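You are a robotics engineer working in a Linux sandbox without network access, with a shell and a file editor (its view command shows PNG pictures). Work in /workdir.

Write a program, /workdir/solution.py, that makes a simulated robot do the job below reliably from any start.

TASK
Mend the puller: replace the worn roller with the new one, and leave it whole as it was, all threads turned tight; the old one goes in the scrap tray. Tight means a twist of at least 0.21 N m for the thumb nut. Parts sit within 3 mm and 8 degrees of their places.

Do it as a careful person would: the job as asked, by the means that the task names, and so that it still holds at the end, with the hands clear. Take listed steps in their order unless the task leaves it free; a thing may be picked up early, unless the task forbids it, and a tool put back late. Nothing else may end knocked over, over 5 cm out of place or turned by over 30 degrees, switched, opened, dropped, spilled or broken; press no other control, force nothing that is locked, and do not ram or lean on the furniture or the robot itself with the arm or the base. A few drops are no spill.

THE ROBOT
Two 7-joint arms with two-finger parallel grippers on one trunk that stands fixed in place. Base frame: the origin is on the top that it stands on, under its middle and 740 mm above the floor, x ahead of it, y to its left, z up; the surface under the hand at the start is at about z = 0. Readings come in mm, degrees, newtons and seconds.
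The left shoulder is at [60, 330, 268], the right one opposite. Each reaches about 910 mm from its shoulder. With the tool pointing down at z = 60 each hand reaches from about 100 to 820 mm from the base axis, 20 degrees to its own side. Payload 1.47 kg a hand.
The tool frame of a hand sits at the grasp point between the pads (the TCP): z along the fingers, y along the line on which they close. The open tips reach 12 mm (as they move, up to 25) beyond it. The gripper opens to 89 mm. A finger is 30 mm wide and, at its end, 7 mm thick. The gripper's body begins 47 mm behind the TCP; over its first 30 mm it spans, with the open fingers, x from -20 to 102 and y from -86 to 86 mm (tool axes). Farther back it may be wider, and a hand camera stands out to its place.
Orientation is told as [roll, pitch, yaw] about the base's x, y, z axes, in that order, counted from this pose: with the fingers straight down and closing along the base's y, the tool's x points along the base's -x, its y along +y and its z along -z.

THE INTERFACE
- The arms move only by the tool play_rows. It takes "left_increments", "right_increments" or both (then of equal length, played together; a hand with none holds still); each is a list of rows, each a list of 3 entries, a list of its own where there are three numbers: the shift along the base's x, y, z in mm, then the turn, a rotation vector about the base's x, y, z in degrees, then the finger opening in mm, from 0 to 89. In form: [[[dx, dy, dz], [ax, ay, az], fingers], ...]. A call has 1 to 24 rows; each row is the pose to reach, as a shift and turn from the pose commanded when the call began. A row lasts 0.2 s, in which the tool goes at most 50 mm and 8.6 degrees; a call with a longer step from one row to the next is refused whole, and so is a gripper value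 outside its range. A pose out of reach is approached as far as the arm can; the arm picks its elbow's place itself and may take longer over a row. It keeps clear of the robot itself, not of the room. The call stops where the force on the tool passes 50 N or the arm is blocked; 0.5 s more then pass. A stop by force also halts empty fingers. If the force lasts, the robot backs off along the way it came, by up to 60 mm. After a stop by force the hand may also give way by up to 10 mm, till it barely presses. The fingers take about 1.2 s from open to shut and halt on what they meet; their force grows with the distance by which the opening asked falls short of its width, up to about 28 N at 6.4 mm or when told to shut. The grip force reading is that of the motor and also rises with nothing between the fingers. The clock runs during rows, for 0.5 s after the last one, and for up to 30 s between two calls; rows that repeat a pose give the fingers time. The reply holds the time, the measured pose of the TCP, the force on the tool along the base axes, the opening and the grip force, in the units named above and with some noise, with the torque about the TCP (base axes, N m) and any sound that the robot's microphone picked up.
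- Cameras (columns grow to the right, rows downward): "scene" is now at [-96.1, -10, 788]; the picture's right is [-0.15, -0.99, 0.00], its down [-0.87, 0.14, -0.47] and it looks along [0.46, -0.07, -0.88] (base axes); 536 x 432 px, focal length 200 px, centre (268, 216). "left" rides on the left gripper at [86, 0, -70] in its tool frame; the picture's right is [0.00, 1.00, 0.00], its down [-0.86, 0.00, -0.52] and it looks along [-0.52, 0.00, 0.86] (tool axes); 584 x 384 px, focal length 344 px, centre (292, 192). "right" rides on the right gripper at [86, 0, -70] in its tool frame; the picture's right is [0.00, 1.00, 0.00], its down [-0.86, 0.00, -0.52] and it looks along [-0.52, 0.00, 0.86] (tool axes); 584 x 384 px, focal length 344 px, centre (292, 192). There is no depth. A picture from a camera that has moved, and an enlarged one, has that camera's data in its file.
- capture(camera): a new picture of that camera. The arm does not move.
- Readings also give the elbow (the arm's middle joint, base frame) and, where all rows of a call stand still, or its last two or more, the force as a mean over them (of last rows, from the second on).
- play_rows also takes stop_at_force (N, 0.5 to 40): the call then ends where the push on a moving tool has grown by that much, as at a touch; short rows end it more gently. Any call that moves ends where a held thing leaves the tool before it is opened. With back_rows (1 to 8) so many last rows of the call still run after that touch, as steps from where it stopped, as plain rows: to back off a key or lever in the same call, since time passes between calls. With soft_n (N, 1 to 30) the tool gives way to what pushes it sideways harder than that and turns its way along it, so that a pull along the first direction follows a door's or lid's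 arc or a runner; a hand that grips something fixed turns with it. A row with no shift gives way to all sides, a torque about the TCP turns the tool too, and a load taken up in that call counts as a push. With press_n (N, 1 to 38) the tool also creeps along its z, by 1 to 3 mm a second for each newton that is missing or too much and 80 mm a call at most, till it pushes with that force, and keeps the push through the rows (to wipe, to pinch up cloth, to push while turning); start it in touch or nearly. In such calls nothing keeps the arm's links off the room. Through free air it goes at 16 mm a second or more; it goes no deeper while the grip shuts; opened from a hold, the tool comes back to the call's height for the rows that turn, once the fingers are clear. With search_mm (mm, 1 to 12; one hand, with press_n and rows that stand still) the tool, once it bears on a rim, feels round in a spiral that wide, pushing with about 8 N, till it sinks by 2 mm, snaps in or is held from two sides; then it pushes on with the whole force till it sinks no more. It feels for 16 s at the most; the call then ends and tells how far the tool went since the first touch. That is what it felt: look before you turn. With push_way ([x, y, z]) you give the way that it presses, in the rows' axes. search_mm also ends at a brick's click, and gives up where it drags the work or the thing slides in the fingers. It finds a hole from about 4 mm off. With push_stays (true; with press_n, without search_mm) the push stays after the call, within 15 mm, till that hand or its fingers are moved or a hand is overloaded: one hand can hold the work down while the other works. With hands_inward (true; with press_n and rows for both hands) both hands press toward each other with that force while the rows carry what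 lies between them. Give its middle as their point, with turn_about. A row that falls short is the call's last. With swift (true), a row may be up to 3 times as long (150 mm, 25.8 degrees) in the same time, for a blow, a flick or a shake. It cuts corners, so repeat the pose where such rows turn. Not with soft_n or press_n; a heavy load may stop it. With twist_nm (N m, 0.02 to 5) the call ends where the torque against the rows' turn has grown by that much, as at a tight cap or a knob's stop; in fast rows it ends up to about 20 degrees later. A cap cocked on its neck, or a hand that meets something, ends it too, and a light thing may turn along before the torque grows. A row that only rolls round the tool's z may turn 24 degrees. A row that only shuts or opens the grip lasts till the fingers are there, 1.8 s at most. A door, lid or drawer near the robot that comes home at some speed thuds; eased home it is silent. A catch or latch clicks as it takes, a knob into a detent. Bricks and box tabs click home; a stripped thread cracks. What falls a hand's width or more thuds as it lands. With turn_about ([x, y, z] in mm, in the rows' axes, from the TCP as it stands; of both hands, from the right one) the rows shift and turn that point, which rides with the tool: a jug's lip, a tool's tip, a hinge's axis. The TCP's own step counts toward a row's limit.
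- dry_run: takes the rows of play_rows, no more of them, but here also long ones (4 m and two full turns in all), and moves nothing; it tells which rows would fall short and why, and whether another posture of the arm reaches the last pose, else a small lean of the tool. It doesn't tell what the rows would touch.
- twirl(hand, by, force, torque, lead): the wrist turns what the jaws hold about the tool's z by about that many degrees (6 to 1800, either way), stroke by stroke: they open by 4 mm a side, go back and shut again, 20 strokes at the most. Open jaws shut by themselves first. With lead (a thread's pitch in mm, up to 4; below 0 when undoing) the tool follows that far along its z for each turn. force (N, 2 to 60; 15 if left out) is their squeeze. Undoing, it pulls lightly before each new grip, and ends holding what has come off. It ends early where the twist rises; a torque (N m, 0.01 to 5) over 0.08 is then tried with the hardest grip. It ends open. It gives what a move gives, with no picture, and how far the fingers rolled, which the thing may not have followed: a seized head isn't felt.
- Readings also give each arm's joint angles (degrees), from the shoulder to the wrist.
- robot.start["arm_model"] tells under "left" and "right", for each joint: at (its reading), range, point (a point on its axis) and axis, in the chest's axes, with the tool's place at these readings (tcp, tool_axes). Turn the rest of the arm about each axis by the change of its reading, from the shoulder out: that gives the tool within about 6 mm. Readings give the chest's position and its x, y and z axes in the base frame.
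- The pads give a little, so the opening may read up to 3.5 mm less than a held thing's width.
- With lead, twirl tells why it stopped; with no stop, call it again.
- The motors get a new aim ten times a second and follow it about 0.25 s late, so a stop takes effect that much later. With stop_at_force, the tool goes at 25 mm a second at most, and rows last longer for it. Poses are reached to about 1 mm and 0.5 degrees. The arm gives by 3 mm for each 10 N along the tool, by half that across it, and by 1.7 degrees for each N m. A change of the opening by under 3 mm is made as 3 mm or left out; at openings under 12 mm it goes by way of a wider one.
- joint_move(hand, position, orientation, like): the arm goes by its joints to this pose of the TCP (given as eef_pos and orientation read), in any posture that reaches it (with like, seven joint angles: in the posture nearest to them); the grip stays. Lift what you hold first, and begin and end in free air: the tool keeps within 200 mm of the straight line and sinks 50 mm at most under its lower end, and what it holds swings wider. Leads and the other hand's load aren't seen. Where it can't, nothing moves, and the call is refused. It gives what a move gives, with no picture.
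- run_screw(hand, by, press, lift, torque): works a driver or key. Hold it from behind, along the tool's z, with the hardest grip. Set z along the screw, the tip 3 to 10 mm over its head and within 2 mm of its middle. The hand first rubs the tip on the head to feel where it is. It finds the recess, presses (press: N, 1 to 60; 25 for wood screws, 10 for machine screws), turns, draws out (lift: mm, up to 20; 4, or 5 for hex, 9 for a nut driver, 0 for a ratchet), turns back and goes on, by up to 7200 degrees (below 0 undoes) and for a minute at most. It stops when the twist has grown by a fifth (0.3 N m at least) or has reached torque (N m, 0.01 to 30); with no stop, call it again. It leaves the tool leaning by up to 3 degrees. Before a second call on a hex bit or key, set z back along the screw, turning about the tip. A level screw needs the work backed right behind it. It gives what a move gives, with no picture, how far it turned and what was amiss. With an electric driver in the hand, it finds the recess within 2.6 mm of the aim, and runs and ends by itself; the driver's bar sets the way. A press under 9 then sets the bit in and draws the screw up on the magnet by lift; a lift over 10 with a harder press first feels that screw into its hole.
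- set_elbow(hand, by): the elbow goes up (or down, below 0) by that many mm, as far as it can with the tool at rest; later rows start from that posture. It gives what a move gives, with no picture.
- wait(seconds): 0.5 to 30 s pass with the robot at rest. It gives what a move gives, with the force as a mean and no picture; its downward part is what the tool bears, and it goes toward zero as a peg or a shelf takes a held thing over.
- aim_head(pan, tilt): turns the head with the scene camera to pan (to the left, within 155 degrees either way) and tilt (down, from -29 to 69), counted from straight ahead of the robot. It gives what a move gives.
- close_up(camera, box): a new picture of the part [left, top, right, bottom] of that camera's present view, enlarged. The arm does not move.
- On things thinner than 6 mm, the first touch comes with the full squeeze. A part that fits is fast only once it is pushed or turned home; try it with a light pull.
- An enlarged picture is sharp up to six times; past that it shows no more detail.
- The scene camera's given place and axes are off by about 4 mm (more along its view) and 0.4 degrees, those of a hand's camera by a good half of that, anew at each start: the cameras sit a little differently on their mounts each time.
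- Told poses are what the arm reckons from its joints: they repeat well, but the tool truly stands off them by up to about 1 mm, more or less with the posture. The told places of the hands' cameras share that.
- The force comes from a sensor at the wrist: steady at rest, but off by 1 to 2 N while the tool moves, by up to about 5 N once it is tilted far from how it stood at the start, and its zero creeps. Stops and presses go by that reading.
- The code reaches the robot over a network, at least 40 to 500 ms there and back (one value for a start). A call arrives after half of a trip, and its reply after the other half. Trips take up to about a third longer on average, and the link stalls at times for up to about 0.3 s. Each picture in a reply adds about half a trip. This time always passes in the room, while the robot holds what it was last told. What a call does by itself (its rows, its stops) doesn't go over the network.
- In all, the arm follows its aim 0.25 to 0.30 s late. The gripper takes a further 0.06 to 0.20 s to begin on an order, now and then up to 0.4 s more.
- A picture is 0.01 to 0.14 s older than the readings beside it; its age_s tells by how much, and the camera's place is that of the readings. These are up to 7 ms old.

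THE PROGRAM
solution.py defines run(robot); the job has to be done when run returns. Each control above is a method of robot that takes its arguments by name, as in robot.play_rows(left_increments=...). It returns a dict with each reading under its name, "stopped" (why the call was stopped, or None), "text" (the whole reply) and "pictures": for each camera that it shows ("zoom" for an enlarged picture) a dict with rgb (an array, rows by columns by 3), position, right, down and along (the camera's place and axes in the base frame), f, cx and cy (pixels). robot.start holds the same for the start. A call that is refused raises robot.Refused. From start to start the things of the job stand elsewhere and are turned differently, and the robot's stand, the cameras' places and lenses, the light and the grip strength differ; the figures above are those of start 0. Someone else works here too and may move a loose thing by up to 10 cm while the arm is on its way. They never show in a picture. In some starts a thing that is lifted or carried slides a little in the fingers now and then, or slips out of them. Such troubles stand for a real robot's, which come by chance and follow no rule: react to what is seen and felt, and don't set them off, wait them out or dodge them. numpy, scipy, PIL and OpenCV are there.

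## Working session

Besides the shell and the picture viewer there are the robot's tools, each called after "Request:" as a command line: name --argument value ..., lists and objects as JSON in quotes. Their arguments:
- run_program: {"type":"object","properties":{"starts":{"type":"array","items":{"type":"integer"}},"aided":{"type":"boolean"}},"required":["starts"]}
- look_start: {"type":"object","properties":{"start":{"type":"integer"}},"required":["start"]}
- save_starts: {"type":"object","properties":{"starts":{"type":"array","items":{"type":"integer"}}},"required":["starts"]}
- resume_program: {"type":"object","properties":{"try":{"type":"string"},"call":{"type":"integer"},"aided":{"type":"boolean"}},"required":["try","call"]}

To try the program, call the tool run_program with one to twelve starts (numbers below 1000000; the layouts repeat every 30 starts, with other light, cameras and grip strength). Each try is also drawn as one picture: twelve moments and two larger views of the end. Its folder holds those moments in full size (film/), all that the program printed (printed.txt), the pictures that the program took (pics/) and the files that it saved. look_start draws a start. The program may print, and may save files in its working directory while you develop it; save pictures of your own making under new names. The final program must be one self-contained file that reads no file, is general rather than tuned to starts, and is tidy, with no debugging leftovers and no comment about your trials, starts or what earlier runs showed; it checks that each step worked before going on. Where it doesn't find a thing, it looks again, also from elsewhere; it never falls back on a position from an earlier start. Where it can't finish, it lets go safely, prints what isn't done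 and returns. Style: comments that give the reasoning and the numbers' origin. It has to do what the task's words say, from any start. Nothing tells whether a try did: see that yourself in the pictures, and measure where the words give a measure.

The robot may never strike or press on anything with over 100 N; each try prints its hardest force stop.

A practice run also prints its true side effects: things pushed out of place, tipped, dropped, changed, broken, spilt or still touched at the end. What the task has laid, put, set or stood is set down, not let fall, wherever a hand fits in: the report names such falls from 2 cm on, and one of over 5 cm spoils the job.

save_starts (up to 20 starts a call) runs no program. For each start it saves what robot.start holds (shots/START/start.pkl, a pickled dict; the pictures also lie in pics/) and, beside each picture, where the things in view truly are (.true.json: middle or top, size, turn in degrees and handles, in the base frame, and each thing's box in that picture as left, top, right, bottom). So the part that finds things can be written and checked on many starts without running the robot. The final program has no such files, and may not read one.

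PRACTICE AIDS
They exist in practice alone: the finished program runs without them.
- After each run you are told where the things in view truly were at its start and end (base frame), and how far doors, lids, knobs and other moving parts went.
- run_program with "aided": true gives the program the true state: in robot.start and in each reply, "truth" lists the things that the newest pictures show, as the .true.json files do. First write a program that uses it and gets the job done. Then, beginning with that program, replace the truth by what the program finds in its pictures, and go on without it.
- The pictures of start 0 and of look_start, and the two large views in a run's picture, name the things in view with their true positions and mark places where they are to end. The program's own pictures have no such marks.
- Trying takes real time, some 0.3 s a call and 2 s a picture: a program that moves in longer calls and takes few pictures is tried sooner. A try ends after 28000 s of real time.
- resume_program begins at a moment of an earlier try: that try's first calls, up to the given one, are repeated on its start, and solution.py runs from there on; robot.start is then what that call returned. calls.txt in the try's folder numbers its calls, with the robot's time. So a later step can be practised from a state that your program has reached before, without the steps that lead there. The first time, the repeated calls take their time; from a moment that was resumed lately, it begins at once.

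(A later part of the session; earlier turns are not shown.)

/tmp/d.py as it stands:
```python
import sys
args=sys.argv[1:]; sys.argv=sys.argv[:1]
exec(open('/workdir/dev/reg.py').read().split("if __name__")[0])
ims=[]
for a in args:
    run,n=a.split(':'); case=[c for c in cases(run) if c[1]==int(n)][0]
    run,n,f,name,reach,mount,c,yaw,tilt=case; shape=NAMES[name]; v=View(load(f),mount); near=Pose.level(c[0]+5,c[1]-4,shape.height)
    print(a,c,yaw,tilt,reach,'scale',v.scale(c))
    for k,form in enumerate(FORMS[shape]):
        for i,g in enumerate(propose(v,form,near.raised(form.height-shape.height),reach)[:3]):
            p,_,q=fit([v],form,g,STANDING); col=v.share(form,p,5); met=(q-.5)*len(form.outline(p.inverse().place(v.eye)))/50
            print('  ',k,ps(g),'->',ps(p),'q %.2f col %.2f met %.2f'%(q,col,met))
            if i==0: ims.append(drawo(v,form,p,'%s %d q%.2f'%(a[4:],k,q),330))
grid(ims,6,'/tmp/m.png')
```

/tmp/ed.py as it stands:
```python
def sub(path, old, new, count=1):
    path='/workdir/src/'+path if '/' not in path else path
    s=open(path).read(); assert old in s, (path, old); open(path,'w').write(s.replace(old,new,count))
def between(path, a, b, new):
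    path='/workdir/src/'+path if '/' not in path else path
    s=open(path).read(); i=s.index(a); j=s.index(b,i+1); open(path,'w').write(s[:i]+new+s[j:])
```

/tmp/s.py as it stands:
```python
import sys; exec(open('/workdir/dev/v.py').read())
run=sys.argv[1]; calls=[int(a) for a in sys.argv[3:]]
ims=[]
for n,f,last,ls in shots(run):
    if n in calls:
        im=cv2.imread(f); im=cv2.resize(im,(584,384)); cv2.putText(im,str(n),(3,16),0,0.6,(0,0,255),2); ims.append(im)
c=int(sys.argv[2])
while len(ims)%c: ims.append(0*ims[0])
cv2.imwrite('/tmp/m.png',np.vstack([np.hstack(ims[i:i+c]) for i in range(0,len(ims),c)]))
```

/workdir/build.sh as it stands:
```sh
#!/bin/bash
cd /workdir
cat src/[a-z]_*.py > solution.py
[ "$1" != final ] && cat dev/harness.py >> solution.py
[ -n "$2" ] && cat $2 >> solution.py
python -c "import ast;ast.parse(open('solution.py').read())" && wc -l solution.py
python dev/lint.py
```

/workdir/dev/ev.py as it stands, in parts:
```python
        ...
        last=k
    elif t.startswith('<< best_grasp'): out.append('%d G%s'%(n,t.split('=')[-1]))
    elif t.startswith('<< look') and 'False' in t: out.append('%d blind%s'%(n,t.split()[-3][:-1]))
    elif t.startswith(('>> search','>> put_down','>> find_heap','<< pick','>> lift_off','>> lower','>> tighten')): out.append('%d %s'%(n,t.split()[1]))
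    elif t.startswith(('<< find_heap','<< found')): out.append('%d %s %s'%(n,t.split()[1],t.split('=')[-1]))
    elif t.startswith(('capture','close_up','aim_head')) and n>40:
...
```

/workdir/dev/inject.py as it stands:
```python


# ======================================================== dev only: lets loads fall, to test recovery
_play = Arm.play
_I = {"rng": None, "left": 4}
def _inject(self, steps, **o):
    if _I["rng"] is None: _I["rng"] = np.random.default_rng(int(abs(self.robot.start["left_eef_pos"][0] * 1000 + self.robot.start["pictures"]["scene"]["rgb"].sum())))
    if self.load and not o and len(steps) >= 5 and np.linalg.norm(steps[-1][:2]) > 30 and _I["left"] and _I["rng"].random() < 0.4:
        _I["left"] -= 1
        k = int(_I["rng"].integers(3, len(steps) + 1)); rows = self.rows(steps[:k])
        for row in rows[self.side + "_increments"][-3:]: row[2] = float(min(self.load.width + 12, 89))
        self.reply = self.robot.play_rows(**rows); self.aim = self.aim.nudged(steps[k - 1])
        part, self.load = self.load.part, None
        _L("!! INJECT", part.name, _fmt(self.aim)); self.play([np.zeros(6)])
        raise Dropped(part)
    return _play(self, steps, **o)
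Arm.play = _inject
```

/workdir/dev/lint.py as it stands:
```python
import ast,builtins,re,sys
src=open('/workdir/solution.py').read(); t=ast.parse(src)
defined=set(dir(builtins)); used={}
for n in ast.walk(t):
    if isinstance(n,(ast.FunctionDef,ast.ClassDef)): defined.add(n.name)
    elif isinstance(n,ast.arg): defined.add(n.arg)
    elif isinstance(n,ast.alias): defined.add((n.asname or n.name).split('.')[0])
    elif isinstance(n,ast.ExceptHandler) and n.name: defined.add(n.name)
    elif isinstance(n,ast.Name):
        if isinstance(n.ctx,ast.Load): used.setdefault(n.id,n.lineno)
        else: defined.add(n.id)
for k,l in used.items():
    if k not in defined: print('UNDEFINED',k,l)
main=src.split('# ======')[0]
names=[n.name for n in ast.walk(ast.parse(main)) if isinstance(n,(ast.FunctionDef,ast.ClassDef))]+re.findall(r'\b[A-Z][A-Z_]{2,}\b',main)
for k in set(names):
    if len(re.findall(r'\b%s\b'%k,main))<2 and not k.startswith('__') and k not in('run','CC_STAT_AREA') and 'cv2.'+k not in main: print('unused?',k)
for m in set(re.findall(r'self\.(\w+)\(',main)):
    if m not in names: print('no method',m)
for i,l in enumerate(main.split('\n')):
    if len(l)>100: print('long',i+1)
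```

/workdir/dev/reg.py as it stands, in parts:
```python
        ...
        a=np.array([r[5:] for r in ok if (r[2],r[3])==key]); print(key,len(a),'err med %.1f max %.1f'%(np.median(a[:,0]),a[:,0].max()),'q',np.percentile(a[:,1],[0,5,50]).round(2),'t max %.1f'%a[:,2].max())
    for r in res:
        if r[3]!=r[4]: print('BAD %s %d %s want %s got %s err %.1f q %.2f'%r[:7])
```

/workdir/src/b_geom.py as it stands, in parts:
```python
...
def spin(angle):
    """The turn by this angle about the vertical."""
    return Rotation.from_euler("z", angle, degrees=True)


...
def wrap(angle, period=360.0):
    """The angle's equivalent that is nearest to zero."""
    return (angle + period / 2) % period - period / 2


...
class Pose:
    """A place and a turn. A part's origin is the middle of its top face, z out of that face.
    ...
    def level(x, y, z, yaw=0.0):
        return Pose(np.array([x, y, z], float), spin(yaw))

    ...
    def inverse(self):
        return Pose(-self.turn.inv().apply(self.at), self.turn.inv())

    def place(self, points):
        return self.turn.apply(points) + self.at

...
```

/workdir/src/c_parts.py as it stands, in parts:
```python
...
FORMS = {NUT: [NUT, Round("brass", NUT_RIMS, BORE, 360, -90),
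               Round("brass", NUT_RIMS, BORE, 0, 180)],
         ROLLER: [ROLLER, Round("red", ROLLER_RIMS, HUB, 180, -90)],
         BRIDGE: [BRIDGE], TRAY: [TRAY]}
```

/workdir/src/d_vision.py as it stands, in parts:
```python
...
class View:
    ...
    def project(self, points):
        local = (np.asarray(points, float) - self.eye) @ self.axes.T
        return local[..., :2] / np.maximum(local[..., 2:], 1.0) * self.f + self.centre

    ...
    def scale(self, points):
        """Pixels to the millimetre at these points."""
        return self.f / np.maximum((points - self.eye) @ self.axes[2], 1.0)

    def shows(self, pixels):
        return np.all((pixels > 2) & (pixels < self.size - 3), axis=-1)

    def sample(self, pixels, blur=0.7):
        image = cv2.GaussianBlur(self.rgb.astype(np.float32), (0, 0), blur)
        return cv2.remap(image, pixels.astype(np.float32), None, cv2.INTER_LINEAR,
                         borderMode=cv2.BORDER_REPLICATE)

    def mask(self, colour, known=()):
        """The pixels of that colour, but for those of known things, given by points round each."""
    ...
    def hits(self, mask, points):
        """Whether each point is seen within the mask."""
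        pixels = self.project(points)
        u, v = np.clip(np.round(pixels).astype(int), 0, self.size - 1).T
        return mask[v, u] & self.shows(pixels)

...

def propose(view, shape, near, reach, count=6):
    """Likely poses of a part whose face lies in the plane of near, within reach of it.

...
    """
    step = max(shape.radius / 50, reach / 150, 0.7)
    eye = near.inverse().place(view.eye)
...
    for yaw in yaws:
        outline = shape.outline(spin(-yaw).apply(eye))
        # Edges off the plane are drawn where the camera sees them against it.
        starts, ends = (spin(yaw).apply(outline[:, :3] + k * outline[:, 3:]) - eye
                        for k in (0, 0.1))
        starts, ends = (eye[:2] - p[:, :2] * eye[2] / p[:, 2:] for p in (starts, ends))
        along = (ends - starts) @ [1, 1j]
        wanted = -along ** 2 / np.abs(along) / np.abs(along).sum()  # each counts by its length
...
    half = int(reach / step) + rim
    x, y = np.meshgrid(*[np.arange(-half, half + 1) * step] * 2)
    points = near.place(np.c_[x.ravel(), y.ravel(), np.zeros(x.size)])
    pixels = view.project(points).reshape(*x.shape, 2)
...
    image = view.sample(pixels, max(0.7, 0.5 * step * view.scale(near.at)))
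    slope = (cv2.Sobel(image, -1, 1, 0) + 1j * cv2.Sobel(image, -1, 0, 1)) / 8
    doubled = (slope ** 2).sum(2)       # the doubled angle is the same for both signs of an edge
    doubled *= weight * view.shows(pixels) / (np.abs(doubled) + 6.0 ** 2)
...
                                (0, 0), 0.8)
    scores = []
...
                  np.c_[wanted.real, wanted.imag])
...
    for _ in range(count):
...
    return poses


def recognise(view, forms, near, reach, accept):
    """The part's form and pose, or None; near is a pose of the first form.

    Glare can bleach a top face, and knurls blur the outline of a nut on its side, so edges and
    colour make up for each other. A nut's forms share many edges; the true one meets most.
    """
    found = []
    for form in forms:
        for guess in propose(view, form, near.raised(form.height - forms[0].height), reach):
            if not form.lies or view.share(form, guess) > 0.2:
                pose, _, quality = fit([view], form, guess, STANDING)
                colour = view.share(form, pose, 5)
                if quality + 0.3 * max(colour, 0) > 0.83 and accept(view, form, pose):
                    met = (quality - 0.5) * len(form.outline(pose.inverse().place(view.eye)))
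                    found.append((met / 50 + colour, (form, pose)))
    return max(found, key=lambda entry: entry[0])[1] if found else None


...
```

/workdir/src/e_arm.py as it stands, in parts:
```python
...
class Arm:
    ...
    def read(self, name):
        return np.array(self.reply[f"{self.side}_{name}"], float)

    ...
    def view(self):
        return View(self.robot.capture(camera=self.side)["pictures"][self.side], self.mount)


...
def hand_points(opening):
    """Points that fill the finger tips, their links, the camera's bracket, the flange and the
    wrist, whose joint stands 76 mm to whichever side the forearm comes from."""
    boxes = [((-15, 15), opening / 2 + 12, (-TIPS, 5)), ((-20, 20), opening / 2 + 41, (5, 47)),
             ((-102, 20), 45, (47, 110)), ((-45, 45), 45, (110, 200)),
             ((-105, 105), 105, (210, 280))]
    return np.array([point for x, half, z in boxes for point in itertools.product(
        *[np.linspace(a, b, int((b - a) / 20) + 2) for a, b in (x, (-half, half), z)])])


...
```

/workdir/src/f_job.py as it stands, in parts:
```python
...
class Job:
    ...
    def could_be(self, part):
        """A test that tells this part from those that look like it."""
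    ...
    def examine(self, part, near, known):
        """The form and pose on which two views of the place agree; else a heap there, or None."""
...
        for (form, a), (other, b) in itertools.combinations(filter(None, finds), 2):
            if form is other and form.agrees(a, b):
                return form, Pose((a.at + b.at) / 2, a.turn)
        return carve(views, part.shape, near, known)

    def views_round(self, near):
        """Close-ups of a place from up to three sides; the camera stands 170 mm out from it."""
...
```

View /tmp/m.png

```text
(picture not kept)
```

```bash
cd /workdir && python - <<'E'
exec(open('/tmp/ed.py').read())
between('d_vision.py','def propose(','def recognise(','''def propose(view, shape, near, reach, count=6):
    """Likely poses of a part whose face lies in the plane of near, within reach of it.

    The picture is redrawn square-on to that plane, where the outline has one size throughout.
    There the directions of its edges are matched, which glare and colour cast leave alone, and
    with less weight the colour inside it.
    """
    step = max(shape.radius / 50, reach / 150, 0.7)
    eye = near.inverse().place(view.eye)
    yaws = np.arange(0, shape.symmetry or 1, np.degrees(2.5 * step / shape.radius))
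    outlines = []
    for yaw in yaws:
        outline = shape.outline(spin(-yaw).apply(eye))
        # Edges off the plane are drawn where the camera sees them against it.
        starts, ends = (spin(yaw).apply(outline[:, :3] + k * outline[:, 3:]) - eye
                        for k in (0, 0.1))
        starts, ends = (eye[:2] - p[:, :2] * eye[2] / p[:, 2:] for p in (starts, ends))
        along = (ends - starts) @ [1, 1j]
        wanted = -along ** 2 / np.abs(along) / np.abs(along).sum()  # each counts by its length
        outlines.append((np.round(starts / step).astype(np.int32), wanted))
    rim = max(np.abs(cells).max() for cells, _ in outlines)
    half = int(reach / step) + rim
    x, y = np.meshgrid(*[np.arange(-half, half + 1) * step] * 2)
    points = near.place(np.c_[x.ravel(), y.ravel(), np.zeros(x.size)])
    pixels = view.project(points).reshape(*x.shape, 2)
    coloured = view.hits(view.mask(shape.colour), points).reshape(x.shape).astype(np.float32)
    weight = np.maximum(cv2.dilate(coloured, np.ones((7, 7))), 0.4)     # edges next to it count most
    image = view.sample(pixels, max(0.7, 0.5 * step * view.scale(near.at)))
    slope = (cv2.Sobel(image, -1, 1, 0) + 1j * cv2.Sobel(image, -1, 0, 1)) / 8
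    doubled = (slope ** 2).sum(2)       # the doubled angle is the same for both signs of an edge
    doubled *= weight * view.shows(pixels) / (np.abs(doubled) + 6.0 ** 2)
    features = cv2.GaussianBlur(np.dstack([doubled.real, doubled.imag, coloured]).astype(np.float32),
                                (0, 0), 0.8)
    scores = []
    for cells, wanted in outlines:
        template = np.zeros((2 * rim + 1, 2 * rim + 1, 3), np.float32)
        cv2.fillConvexPoly(template, cv2.convexHull(cells + rim), (0, 0, 1))
        template *= 0.3 / template.sum()
        np.add.at(template[..., :2], (cells[:, 1] + rim, cells[:, 0] + rim),
                  np.c_[wanted.real, wanted.imag])
        scores.append(cv2.matchTemplate(features, template, cv2.TM_CCORR))
    scores, poses = np.array(scores), []
    for _ in range(count):
        k, v, u = np.unravel_index(np.argmax(scores), scores.shape)
        poses.append(near * Pose.level(*(np.array([u, v]) - (half - rim)) * step, 0, yaws[k]))
        for other in np.flatnonzero(np.abs(wrap(yaws - yaws[k], shape.symmetry or 1)) <= 30):
            cv2.circle(scores[other], (int(u), int(v)), int(10 / step) + 1, -1, -1)
    return poses


''')
sub('d_vision.py','''                    found.append((met / 50 + colour, (form, pose)))
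                    break
''','''                    found.append((met / 50 + colour, (form, pose)))
''')
sub('e_arm.py','''((-45, 45), 45, (110, 200)), ((-105, 105), 105, (210, 280))]''','''((-45, 45), 45, (110, 200)),
             ((-105, 105), 105, (210, 280))]''')
sub('f_job.py','''        views = self.views_round(near)
        finds = [recognise(view, FORMS[part.shape], near, 90, self.could_be(part)) for view in views]''','''        views, accept = self.views_round(near), self.could_be(part)
        finds = [recognise(view, FORMS[part.shape], near, 90, accept) for view in views]''')
E
./build.sh dev;  OMP_NUM_THREADS=1 timeout 560 python dev/reg.py all '020*' '022*' 2>&1 | grep -v "want -1 got None"
```

```text
1616 solution.py
long 446
long 451
('bridge', 0) 31 err med 1.0 max 23.1 q [0.64 0.85 1.  ] t max 0.5
('new roller', 0) 67 err med 1.2 max 10.3 q [0.94 0.97 0.99] t max 1.0
('new roller', 1) 18 err med 1.7 max 9.9 q [0.73 0.85 0.96] t max 1.2
('scrap tray', 0) 10 err med 2.3 max 30.9 q [0.81 0.81 0.85] t max 0.4
('thumb nut', 0) 76 err med 0.8 max 12.7 q [0.78 0.9  0.96] t max 1.3
('thumb nut', 1) 47 err med 1.4 max 9.8 q [0.63 0.68 0.85] t max 1.5
('thumb nut', 2) 10 err med 1.2 max 9.6 q [0.88 0.88 0.94] t max 1.6
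('worn roller', 0) 3 err med 1.3 max 2.0 q [0.93 0.93 0.95] t max 0.9
('worn roller', 1) 6 err med 1.0 max 2.7 q [0.89 0.9  0.94] t max 0.9
BAD 022_start11 245 thumb nut want 1 got None err 0.0 q 0.00
BAD 022_start11 419 thumb nut want -1 got 2 err 8.4 q 0.84
BAD 022_start11 424 thumb nut want -1 got 2 err 1.0 q 0.75
BAD 022_start13 386 thumb nut want 0 got None err 0.0 q 0.00
BAD 022_start13 435 thumb nut want 0 got None err 0.0 q 0.00
BAD 022_start19 473 thumb nut want 0 got None err 0.0 q 0.00
BAD 022_start19 742 thumb nut want 0 got None err 0.0 q 0.00
BAD 022_start24 157 thumb nut want 1 got None err 0.0 q 0.00
BAD 022_start28 435 thumb nut want 0 got None err 0.0 q 0.00
BAD 022_start6 368 thumb nut want 1 got None err 0.0 q 0.00
```

```bash
cd /workdir && sed -i 's/^    for r in res:$/    for r in res:\n        if r[3]==r[4] and r[5]>7: print("FAR %s %d %s want %s got %s err %.1f q %.2f"%r[:7])/' dev/reg.py; OMP_NUM_THREADS=1 python /tmp/d.py 022_start13:386 022_start13:435 | grep -v "^   [12]"; OMP_NUM_THREADS=1 timeout 560 python dev/reg.py tray '020*' '022*' 2>&1; OMP_NUM_THREADS=1 timeout 560 python dev/reg.py bridge '020*' '022*' 2>&1;  python /tmp/s.py 022_start13 2 386 435
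```

```text
022_start13:386 [ 336. -174.    8.] -101.0 0.0 130 scale 1.2688225684193002
   0 326.27 -252.53 16.00 yaw 0.00 tilt 0.0 -> 326.34 -252.46 16.00 yaw -0.56 tilt 0.0 q 0.45 col -0.74 met -0.09
   0 318.47 -245.60 16.00 yaw 0.00 tilt 0.0 -> 317.79 -245.83 16.00 yaw 3.07 tilt 0.0 q 0.41 col -0.01 met -0.16
   0 323.67 -300.20 16.00 yaw 0.00 tilt 0.0 -> 324.23 -300.44 16.00 yaw -0.52 tilt 0.0 q 0.42 col -0.77 met -0.13
022_start13:435 [ 336. -174.    8.] -101.0 0.0 130 scale 1.2701141002555512
   0 319.33 -245.60 16.00 yaw 0.00 tilt 0.0 -> 319.00 -245.79 16.00 yaw -2.91 tilt 0.0 q 0.46 col -0.13 met -0.08
   0 324.53 -295.87 16.00 yaw 0.00 tilt 0.0 -> 324.70 -296.01 16.00 yaw 0.44 tilt 0.0 q 0.36 col -0.77 met -0.23
   0 327.13 -252.53 16.00 yaw 0.00 tilt 0.0 -> 326.87 -252.46 16.00 yaw 2.73 tilt 0.0 q 0.48 col -0.81 met -0.03
('scrap tray', 0) 10 err med 2.3 max 30.9 q [0.81 0.81 0.85] t max 0.4
FAR 020_start9 169 scrap tray want 0 got 0 err 29.4 q 0.83
FAR 022_start6 210 scrap tray want 0 got 0 err 30.9 q 0.92
('bridge', 0) 31 err med 1.0 max 23.1 q [0.64 0.85 1.  ] t max 0.5
FAR 022_start11 220 bridge want 0 got 0 err 7.1 q 0.98
FAR 022_start6 265 bridge want 0 got 0 err 23.1 q 0.64
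FAR 022_start6 273 bridge want 0 got 0 err 15.0 q 0.71
```

View /tmp/m.png

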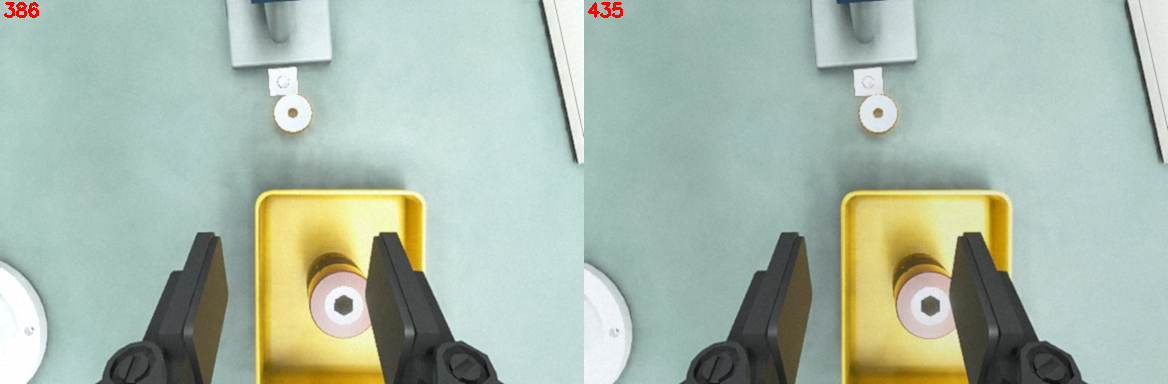

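```bash
cd /workdir && python - <<'E'
exec(open('/tmp/ed.py').read())
sub('d_vision.py','''        cv2.fillConvexPoly(template, cv2.convexHull(cells + rim), (0, 0, 1))
        template *= 0.3 / template.sum()
''','''        cv2.fillConvexPoly(template, cv2.convexHull(cells + rim), (0, 0, 1))
        template[..., 2] -= template[..., 2].mean()     # a wide patch of it counts for nothing
        template *= 0.3 / template.clip(0).sum()
''')
sub('d_vision.py','''    rim = max(np.abs(cells).max() for cells, _ in outlines)
''','''    rim = max(np.abs(cells).max() for cells, _ in outlines) + 2
''')
sub('d_vision.py','''                    found.append((met / 50 + colour, (form, pose)))
''','''                    found.append((met / 50 + colour, (form, pose)))
                    break
''')
sub('d_vision.py','''0.4)     # edges next to it count most''','''0.4)     # its own edges count most''')
sub('d_vision.py','''    features = cv2.GaussianBlur(np.dstack([doubled.real, doubled.imag, coloured]).astype(np.float32),
                                (0, 0), 0.8)
''','''    features = np.dstack([doubled.real, doubled.imag, coloured]).astype(np.float32)
    features = cv2.GaussianBlur(features, (0, 0), 0.8)
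''')
E
./build.sh dev;  OMP_NUM_THREADS=1 timeout 560 python dev/reg.py all '020*' '022*' 2>&1 | grep -v "want -1 got None"
```

```text
1618 solution.py
('bridge', 0) 31 err med 1.0 max 23.1 q [0.64 0.85 1.  ] t max 0.4
('new roller', 0) 67 err med 1.2 max 10.3 q [0.94 0.97 0.99] t max 1.1
('new roller', 1) 18 err med 1.7 max 9.9 q [0.73 0.85 0.96] t max 1.1
('scrap tray', 0) 10 err med 2.1 max 6.2 q [0.81 0.81 0.85] t max 0.4
('thumb nut', 0) 78 err med 0.8 max 12.7 q [0.78 0.9  0.96] t max 1.5
('thumb nut', 1) 47 err med 1.4 max 9.8 q [0.63 0.66 0.85] t max 1.4
('thumb nut', 2) 10 err med 1.2 max 9.6 q [0.88 0.88 0.94] t max 0.7
('worn roller', 0) 3 err med 1.3 max 2.0 q [0.93 0.93 0.95] t max 0.9
('worn roller', 1) 6 err med 1.0 max 2.7 q [0.89 0.9  0.94] t max 0.9
FAR 020_start17 21 new roller want 0 got 0 err 7.2 q 1.00
FAR 020_start17 300 thumb nut want 0 got 0 err 8.4 q 0.98
FAR 020_start6 22 new roller want 0 got 0 err 9.3 q 1.00
FAR 020_start6 184 new roller want 1 got 1 err 9.5 q 0.95
FAR 020_start6 229 new roller want 1 got 1 err 9.4 q 0.98
FAR 020_start6 254 new roller want 1 got 1 err 9.9 q 0.90
FAR 020_start6 342 thumb nut want 2 got 2 err 9.6 q 0.93
FAR 020_start6 411 thumb nut want 1 got 1 err 9.8 q 0.71
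FAR 020_start6 412 thumb nut want 0 got 0 err 9.5 q 0.95
FAR 020_start7 23 new roller want 0 got 0 err 10.3 q 1.00
FAR 022_start11 220 bridge want 0 got 0 err 7.1 q 0.98
BAD 022_start11 245 thumb nut want 1 got None err 0.0 q 0.00
FAR 022_start11 359 thumb nut want 2 got 2 err 7.2 q 0.94
BAD 022_start11 419 thumb nut want -1 got 2 err 8.4 q 0.84
BAD 022_start11 424 thumb nut want -1 got 2 err 1.0 q 0.75
FAR 022_start13 22 new roller want 0 got 0 err 7.7 q 0.99
FAR 022_start13 145 thumb nut want 0 got 0 err 7.5 q 0.99
FAR 022_start14 263 thumb nut want 1 got 1 err 8.1 q 0.79
BAD 022_start19 473 thumb nut want 0 got None err 0.0 q 0.00
BAD 022_start19 742 thumb nut want 0 got None err 0.0 q 0.00
FAR 022_start23 22 new roller want 0 got 0 err 7.2 q 0.98
BAD 022_start24 157 thumb nut want 1 got None err 0.0 q 0.00
FAR 022_start26 22 new roller want 0 got 0 err 9.9 q 1.00
FAR 022_start26 145 thumb nut want 0 got 0 err 12.7 q 0.95
FAR 022_start26 146 thumb nut want 0 got 0 err 11.5 q 0.95
FAR 022_start26 469 new roller want 1 got 1 err 9.2 q 0.89
BAD 022_start28 435 thumb nut want 0 got None err 0.0 q 0.00
FAR 022_start6 22 new roller want 0 got 0 err 9.3 q 1.00
FAR 022_start6 145 thumb nut want 0 got 0 err 9.7 q 0.95
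FAR 022_start6 146 thumb nut want 0 got 0 err 9.4 q 0.94
FAR 022_start6 265 bridge want 0 got 0 err 23.1 q 0.64
FAR 022_start6 273 bridge want 0 got 0 err 15.0 q 0.71
FAR 022_start6 311 thumb nut want 2 got 2 err 9.1 q 0.94
BAD 022_start6 368 thumb nut want 1 got None err 0.0 q 0.00
```

```bash
cd /workdir && python - <<'E'
s=open('dev/ev.py').read()
s=s.replace("'<< best_grasp'","'<< approach'").replace("t.startswith('<< look') and 'False' in t: out.append('%d blind%s'%(n,t.split()[-3][:-1]))","t.startswith(('<< look','<< take')) and 'False' in t: out.append('%d no-%s'%(n,t.split()[1]))")
s=s.replace("'>> find_heap',","'>> examine',").replace("('<< find_heap','<< found')","('<< examine',)")
open('dev/ev.py','w').write(s)
E
./build.sh dev dev/inject.py
```

```text
1635 solution.py
```

Request:
run_program --starts '[6,11,19,24,26,28,13,32,34,3]' --aided true

```text
start 6: the program ran to its end; ended at 874 s after 431 calls; force stops 0; side effects: none; picture: runs/025_start6/film.png
truly, at the start (base frame, mm): knurled roller middle [230.0, -13.0, 52.0], turned -90.0 degrees; new roller middle [346.0, 89.0, 30.0], turned -91.0 degrees; bearing bridge middle [230.0, 10.0, 89.0], turned -90.0 degrees; thumb nut middle [230.0, 82.0, 102.0], turned -90.0 degrees; thumb nut middle [230.0, -62.0, 102.0], turned -90.0 degrees; worn roller middle [230.0, 33.0, 52.0], turned -90.0 degrees; scrap tray top [260.0, -260.0, 4.0], turned -94.0 degrees; film puller leaflet middle [555.0, -30.0, 133.0], turned -90.0 degrees; scrap tray middle [260.0, -260.0, 20.0], turned -94.0 degrees
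truly, at the end (base frame, mm): knurled roller middle [230.0, -13.0, 52.0], turned -90.0 degrees; new roller middle [346.0, 89.0, 30.0], turned -91.0 degrees; bearing bridge middle [230.0, 10.0, 89.0], turned -90.0 degrees; thumb nut middle [230.0, 82.0, 110.0], turned 22.0 degrees; thumb nut middle [230.0, -62.0, 102.0], turned -90.0 degrees; worn roller middle [230.0, 33.0, 52.0], turned -90.0 degrees; scrap tray top [260.0, -260.0, 4.0], turned -94.0 degrees
Stopped, as a thumb nut does not come off. Not done: take the first nut off; take the second nut off; take the bridge off; put the worn roller in the tray; fit the new roller; fit the bridge; screw the first nut tight; screw the second nut tight
t=874 calls=431

start 11: the program ran to its end; ended at 1454 s after 836 calls; force stops 0; side effects: none; picture: runs/025_start11/film.png
truly, at the start (base frame, mm): knurled roller middle [230.0, 37.0, 52.0], turned -90.0 degrees; new roller middle [276.0, 317.0, 30.0], turned -110.0 degrees; bearing bridge middle [230.0, 60.0, 89.0], turned -90.0 degrees; thumb nut middle [230.0, 132.0, 102.0], turned -90.0 degrees; thumb nut middle [230.0, -12.0, 102.0], turned -90.0 degrees; worn roller middle [230.0, 83.0, 52.0], turned -90.0 degrees; scrap tray top [260.0, -210.0, 4.0], turned -94.0 degrees; film puller leaflet middle [524.0, 141.0, 133.0], turned -80.0 degrees; scrap tray middle [260.0, -210.0, 20.0], turned -94.0 degrees
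truly, at the end (base frame, mm): knurled roller middle [230.0, 37.0, 52.0], turned -90.0 degrees; new roller middle [230.0, 83.0, 52.0], turned -89.0 degrees; bearing bridge middle [230.0, 61.0, 89.0], turned -90.0 degrees; thumb nut middle [230.0, 132.0, 102.0], turned 75.0 degrees; thumb nut middle [122.0, -283.0, 8.0], turned -26.0 degrees; worn roller middle [258.0, -206.0, 34.0], turned -94.0 degrees
Stopped, as the thumb nut lies where no hand gets at it. Not done: screw the second nut tight
t=1454 calls=836

start 19: the program ran to its end; ended at 1730 s after 905 calls; force stops 0; side effects: none; picture: runs/025_start19/film.png
truly, at the start (base frame, mm): knurled roller middle [280.0, 37.0, 52.0], turned -90.0 degrees; new roller middle [160.0, 118.0, 30.0], turned 18.0 degrees; bearing bridge middle [280.0, 60.0, 89.0], turned -90.0 degrees; thumb nut middle [280.0, 132.0, 102.0], turned -90.0 degrees; thumb nut middle [280.0, -12.0, 102.0], turned -90.0 degrees; worn roller middle [280.0, 83.0, 52.0], turned -90.0 degrees; scrap tray top [310.0, -210.0, 4.0], turned -94.0 degrees; film puller leaflet middle [548.0, 19.0, 133.0], turned -73.0 degrees; scrap tray middle [310.0, -210.0, 20.0], turned -94.0 degrees
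truly, at the end (base frame, mm): knurled roller middle [280.0, 37.0, 52.0], turned -90.0 degrees; new roller middle [280.0, 82.0, 52.0], turned -29.0 degrees; bearing bridge middle [280.0, 61.0, 89.0], turned -90.0 degrees; thumb nut middle [280.0, 132.0, 102.0], turned 20.0 degrees; thumb nut middle [280.0, -12.0, 102.0], turned 133.0 degrees; worn roller middle [304.0, -202.0, 34.0], turned -156.0 degrees
The puller is mended.
t=1730 calls=905

start 24: the program ran to its end; ended at 871 s after 424 calls; force stops 0; side effects: puller nut is still touched; puller nut was dropped, not set down; roller new was dropped, not set down; puller nut was dropped, not set down; picture: runs/025_start24/film.png
truly, at the start (base frame, mm): knurled roller middle [280.0, -63.0, 52.0], turned -90.0 degrees; new roller middle [234.0, 140.0, 30.0], turned 26.0 degrees; bearing bridge middle [280.0, -40.0, 89.0], turned -90.0 degrees; thumb nut middle [280.0, 32.0, 102.0], turned -90.0 degrees; thumb nut middle [280.0, -112.0, 102.0], turned -90.0 degrees; worn roller middle [280.0, -17.0, 52.0], turned -90.0 degrees; scrap tray top [310.0, -310.0, 4.0], turned -94.0 degrees; film puller leaflet middle [541.0, 11.0, 133.0], turned -86.0 degrees; scrap tray middle [310.0, -310.0, 20.0], turned -94.0 degrees
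truly, at the end (base frame, mm): new roller middle [280.0, -17.0, 52.0], turned 27.0 degrees; bearing bridge middle [280.0, -40.0, 89.0], turned -90.0 degrees; thumb nut middle [149.0, 21.0, 136.0], turned -94.0 degrees; thumb nut middle [164.0, 129.0, 8.0], turned 129.0 degrees; worn roller middle [307.0, -308.0, 34.0], turned -94.0 degrees; scrap tray top [310.0, -309.0, 4.0], turned -94.0 degrees; scrap tray middle [310.0, -309.0, 20.0], turned -94.0 degrees; film puller leaflet middle [541.0, 11.0, 133.0], turned -86.0 degrees
Stopped, as the right arm was stopped in row 2 (right hand): the arm was blocked (forearm on something outside); the commanded pose is now the measured one. Not done: screw the first nut tight; screw the second nut tight
The hands are not clear: the right arm does not reach [168. -22. 146.]
t=870 calls=424

start 26: the program ran to its end; ended at 1949 s after 1050 calls; force stops 0; side effects: puller nut was dropped, not set down; puller bridge was dropped, not set down; puller nut was dropped, not set down; picture: runs/025_start26/film.png
truly, at the start (base frame, mm): knurled roller middle [330.0, 37.0, 52.0], turned -90.0 degrees; new roller middle [237.0, 207.0, 30.0], turned -43.0 degrees; bearing bridge middle [330.0, 60.0, 89.0], turned -90.0 degrees; thumb nut middle [330.0, 132.0, 102.0], turned -90.0 degrees; thumb nut middle [330.0, -12.0, 102.0], turned -90.0 degrees; worn roller middle [330.0, 83.0, 52.0], turned -90.0 degrees; scrap tray top [360.0, -210.0, 4.0], turned -94.0 degrees; scrap tray middle [360.0, -210.0, 20.0], turned -94.0 degrees; film puller leaflet middle [629.0, -65.0, 133.0], turned -88.0 degrees
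truly, at the end (base frame, mm): knurled roller middle [330.0, 37.0, 52.0], turned -90.0 degrees; new roller middle [330.0, 83.0, 52.0], turned -31.0 degrees; bearing bridge middle [330.0, 61.0, 89.0], turned -90.0 degrees; thumb nut middle [330.0, 132.0, 102.0], turned -119.0 degrees; thumb nut middle [330.0, -12.0, 102.0], turned 157.0 degrees; worn roller middle [359.0, -213.0, 34.0], turned -95.0 degrees; scrap tray top [360.0, -210.0, 4.0], turned -94.0 degrees
The puller is mended.
t=1949 calls=1050

start 28: the program ran to its end; ended at 991 s after 531 calls; force stops 0; side effects: none; picture: runs/025_start28/film.png
truly, at the start (base frame, mm): knurled roller middle [280.0, -13.0, 52.0], turned -90.0 degrees; new roller middle [345.0, 281.0, 30.0], turned -57.0 degrees; bearing bridge middle [280.0, 10.0, 89.0], turned -90.0 degrees; thumb nut middle [280.0, 82.0, 102.0], turned -90.0 degrees; thumb nut middle [280.0, -62.0, 102.0], turned -90.0 degrees; worn roller middle [280.0, 33.0, 52.0], turned -90.0 degrees; scrap tray top [310.0, -260.0, 4.0], turned -94.0 degrees; film puller leaflet middle [551.0, -45.0, 133.0], turned -73.0 degrees; scrap tray middle [310.0, -260.0, 20.0], turned -94.0 degrees
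truly, at the end (base frame, mm): 
The puller is mended.
t=991 calls=531

start 13: the program ran to its end; ended at 1486 s after 858 calls; force stops 1, the hardest at 90 N; side effects: puller nut was dropped, not set down; puller bridge was dropped, not set down; picture: runs/025_start13/film.png
truly, at the start (base frame, mm): knurled roller middle [330.0, -63.0, 52.0], turned -90.0 degrees; new roller middle [380.0, 119.0, 30.0], turned 108.0 degrees; bearing bridge middle [330.0, -40.0, 89.0], turned -90.0 degrees; thumb nut middle [330.0, 32.0, 102.0], turned -90.0 degrees; thumb nut middle [330.0, -112.0, 102.0], turned -90.0 degrees; worn roller middle [330.0, -17.0, 52.0], turned -90.0 degrees; scrap tray top [360.0, -310.0, 4.0], turned -94.0 degrees; scrap tray middle [360.0, -310.0, 20.0], turned -94.0 degrees; film puller leaflet middle [620.0, -5.0, 133.0], turned -81.0 degrees
truly, at the end (base frame, mm): knurled roller middle [330.0, -63.0, 52.0], turned -91.0 degrees; new roller middle [330.0, -17.0, 52.0], turned 29.0 degrees; bearing bridge middle [330.0, -40.0, 89.0], turned -90.0 degrees; thumb nut middle [330.0, 32.0, 102.0], turned -149.0 degrees; thumb nut middle [330.0, -112.0, 102.0], turned -161.0 degrees; worn roller middle [359.0, -307.0, 34.0], turned -94.0 degrees; scrap tray top [360.0, -310.0, 4.0], turned -94.0 degrees; hinge rod middle [249.0, 989.0, 19.0], turned -90.0 degrees; hinge rod middle [283.0, 989.0, 19.0], turned -90.0 degrees; hinge rod middle [317.0, 989.0, 19.0], turned -90.0 degrees; rod rest middle [300.0, 995.0, 10.0], turned -90.0 degrees
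The puller is mended.
t=1486 calls=858

start 32: the program ran to its end; ended at 970 s after 462 calls; force stops 0; side effects: puller bridge was dropped, not set down; puller nut was dropped, not set down; puller nut was dropped, not set down; picture: runs/025_start32/film.png
truly, at the start (base frame, mm): knurled roller middle [330.0, 87.0, 52.0], turned -90.0 degrees; new roller middle [129.0, 198.0, 30.0], turned 114.0 degrees; bearing bridge middle [330.0, 110.0, 89.0], turned -90.0 degrees; thumb nut middle [330.0, 182.0, 102.0], turned -90.0 degrees; thumb nut middle [330.0, 38.0, 102.0], turned -90.0 degrees; worn roller middle [330.0, 133.0, 52.0], turned -90.0 degrees; scrap tray top [360.0, -160.0, 4.0], turned -94.0 degrees; film puller leaflet middle [574.0, -11.0, 133.0], turned -87.0 degrees; scrap tray middle [360.0, -160.0, 20.0], turned -94.0 degrees
truly, at the end (base frame, mm): knurled roller middle [330.0, 87.0, 52.0], turned -90.0 degrees; new roller middle [330.0, 133.0, 52.0], turned -90.0 degrees; bearing bridge middle [330.0, 110.0, 89.0], turned 90.0 degrees; thumb nut middle [330.0, 182.0, 102.0], turned 175.0 degrees; thumb nut middle [330.0, 38.0, 102.0], turned 33.0 degrees; worn roller middle [358.0, -159.0, 34.0], turned -94.0 degrees; scrap tray top [360.0, -160.0, 4.0], turned -94.0 degrees
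The puller is mended.
t=970 calls=462

start 34: the program ran to its end; ended at 1781 s after 1158 calls; force stops 0; side effects: none; picture: runs/025_start34/film.png
truly, at the start (base frame, mm): knurled roller middle [230.0, 87.0, 52.0], turned -90.0 degrees; new roller middle [238.0, 278.0, 30.0], turned 167.0 degrees; bearing bridge middle [230.0, 110.0, 89.0], turned -90.0 degrees; thumb nut middle [230.0, 182.0, 102.0], turned -90.0 degrees; thumb nut middle [230.0, 38.0, 102.0], turned -90.0 degrees; worn roller middle [230.0, 133.0, 52.0], turned -90.0 degrees; scrap tray top [260.0, -160.0, 4.0], turned -94.0 degrees; film puller leaflet middle [546.0, 138.0, 133.0], turned -86.0 degrees; scrap tray middle [260.0, -160.0, 20.0], turned -94.0 degrees
truly, at the end (base frame, mm): knurled roller middle [230.0, 87.0, 52.0], turned -93.0 degrees; new roller middle [238.0, 278.0, 30.0], turned 167.0 degrees; bearing bridge middle [229.0, 111.0, 89.0], turned -90.0 degrees; thumb nut middle [119.0, 79.0, 8.0], turned -76.0 degrees; thumb nut middle [255.0, 68.0, 26.0], turned -147.0 degrees; worn roller middle [230.0, 133.0, 52.0], turned -90.0 degrees; scrap tray top [260.0, -160.0, 4.0], turned -94.0 degrees
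Stopped, as the right arm does not reach [334.  35. 180.]. Not done: take the second nut off; take the bridge off; put the worn roller in the tray; fit the new roller; fit the bridge; screw the first nut tight; screw the second nut tight
t=1781 calls=1158

start 3: the program ran to its end; ended at 1343 s after 768 calls; force stops 0; side effects: roller new was dropped, not set down; puller nut was dropped, not set down; picture: runs/025_start3/film.png
truly, at the start (base frame, mm): knurled roller middle [180.0, 87.0, 52.0], turned -90.0 degrees; new roller middle [75.0, 83.0, 30.0], turned -113.0 degrees; bearing bridge middle [180.0, 110.0, 89.0], turned -90.0 degrees; thumb nut middle [180.0, 182.0, 102.0], turned -90.0 degrees; thumb nut middle [180.0, 38.0, 102.0], turned -90.0 degrees; worn roller middle [180.0, 133.0, 52.0], turned -90.0 degrees; scrap tray top [210.0, -160.0, 4.0], turned -94.0 degrees; film puller leaflet middle [482.0, -9.0, 133.0], turned -84.0 degrees; scrap tray middle [210.0, -160.0, 20.0], turned -94.0 degrees
truly, at the end (base frame, mm): knurled roller middle [180.0, 87.0, 52.0], turned -90.0 degrees; new roller middle [180.0, 133.0, 52.0], turned -90.0 degrees; bearing bridge middle [179.0, 111.0, 89.0], turned -90.0 degrees; thumb nut middle [180.0, 182.0, 102.0], turned -107.0 degrees; thumb nut middle [180.0, 38.0, 102.0], turned 179.0 degrees; worn roller middle [214.0, -159.0, 34.0], turned -92.0 degrees
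The puller is mended.
t=1343 calls=768
```

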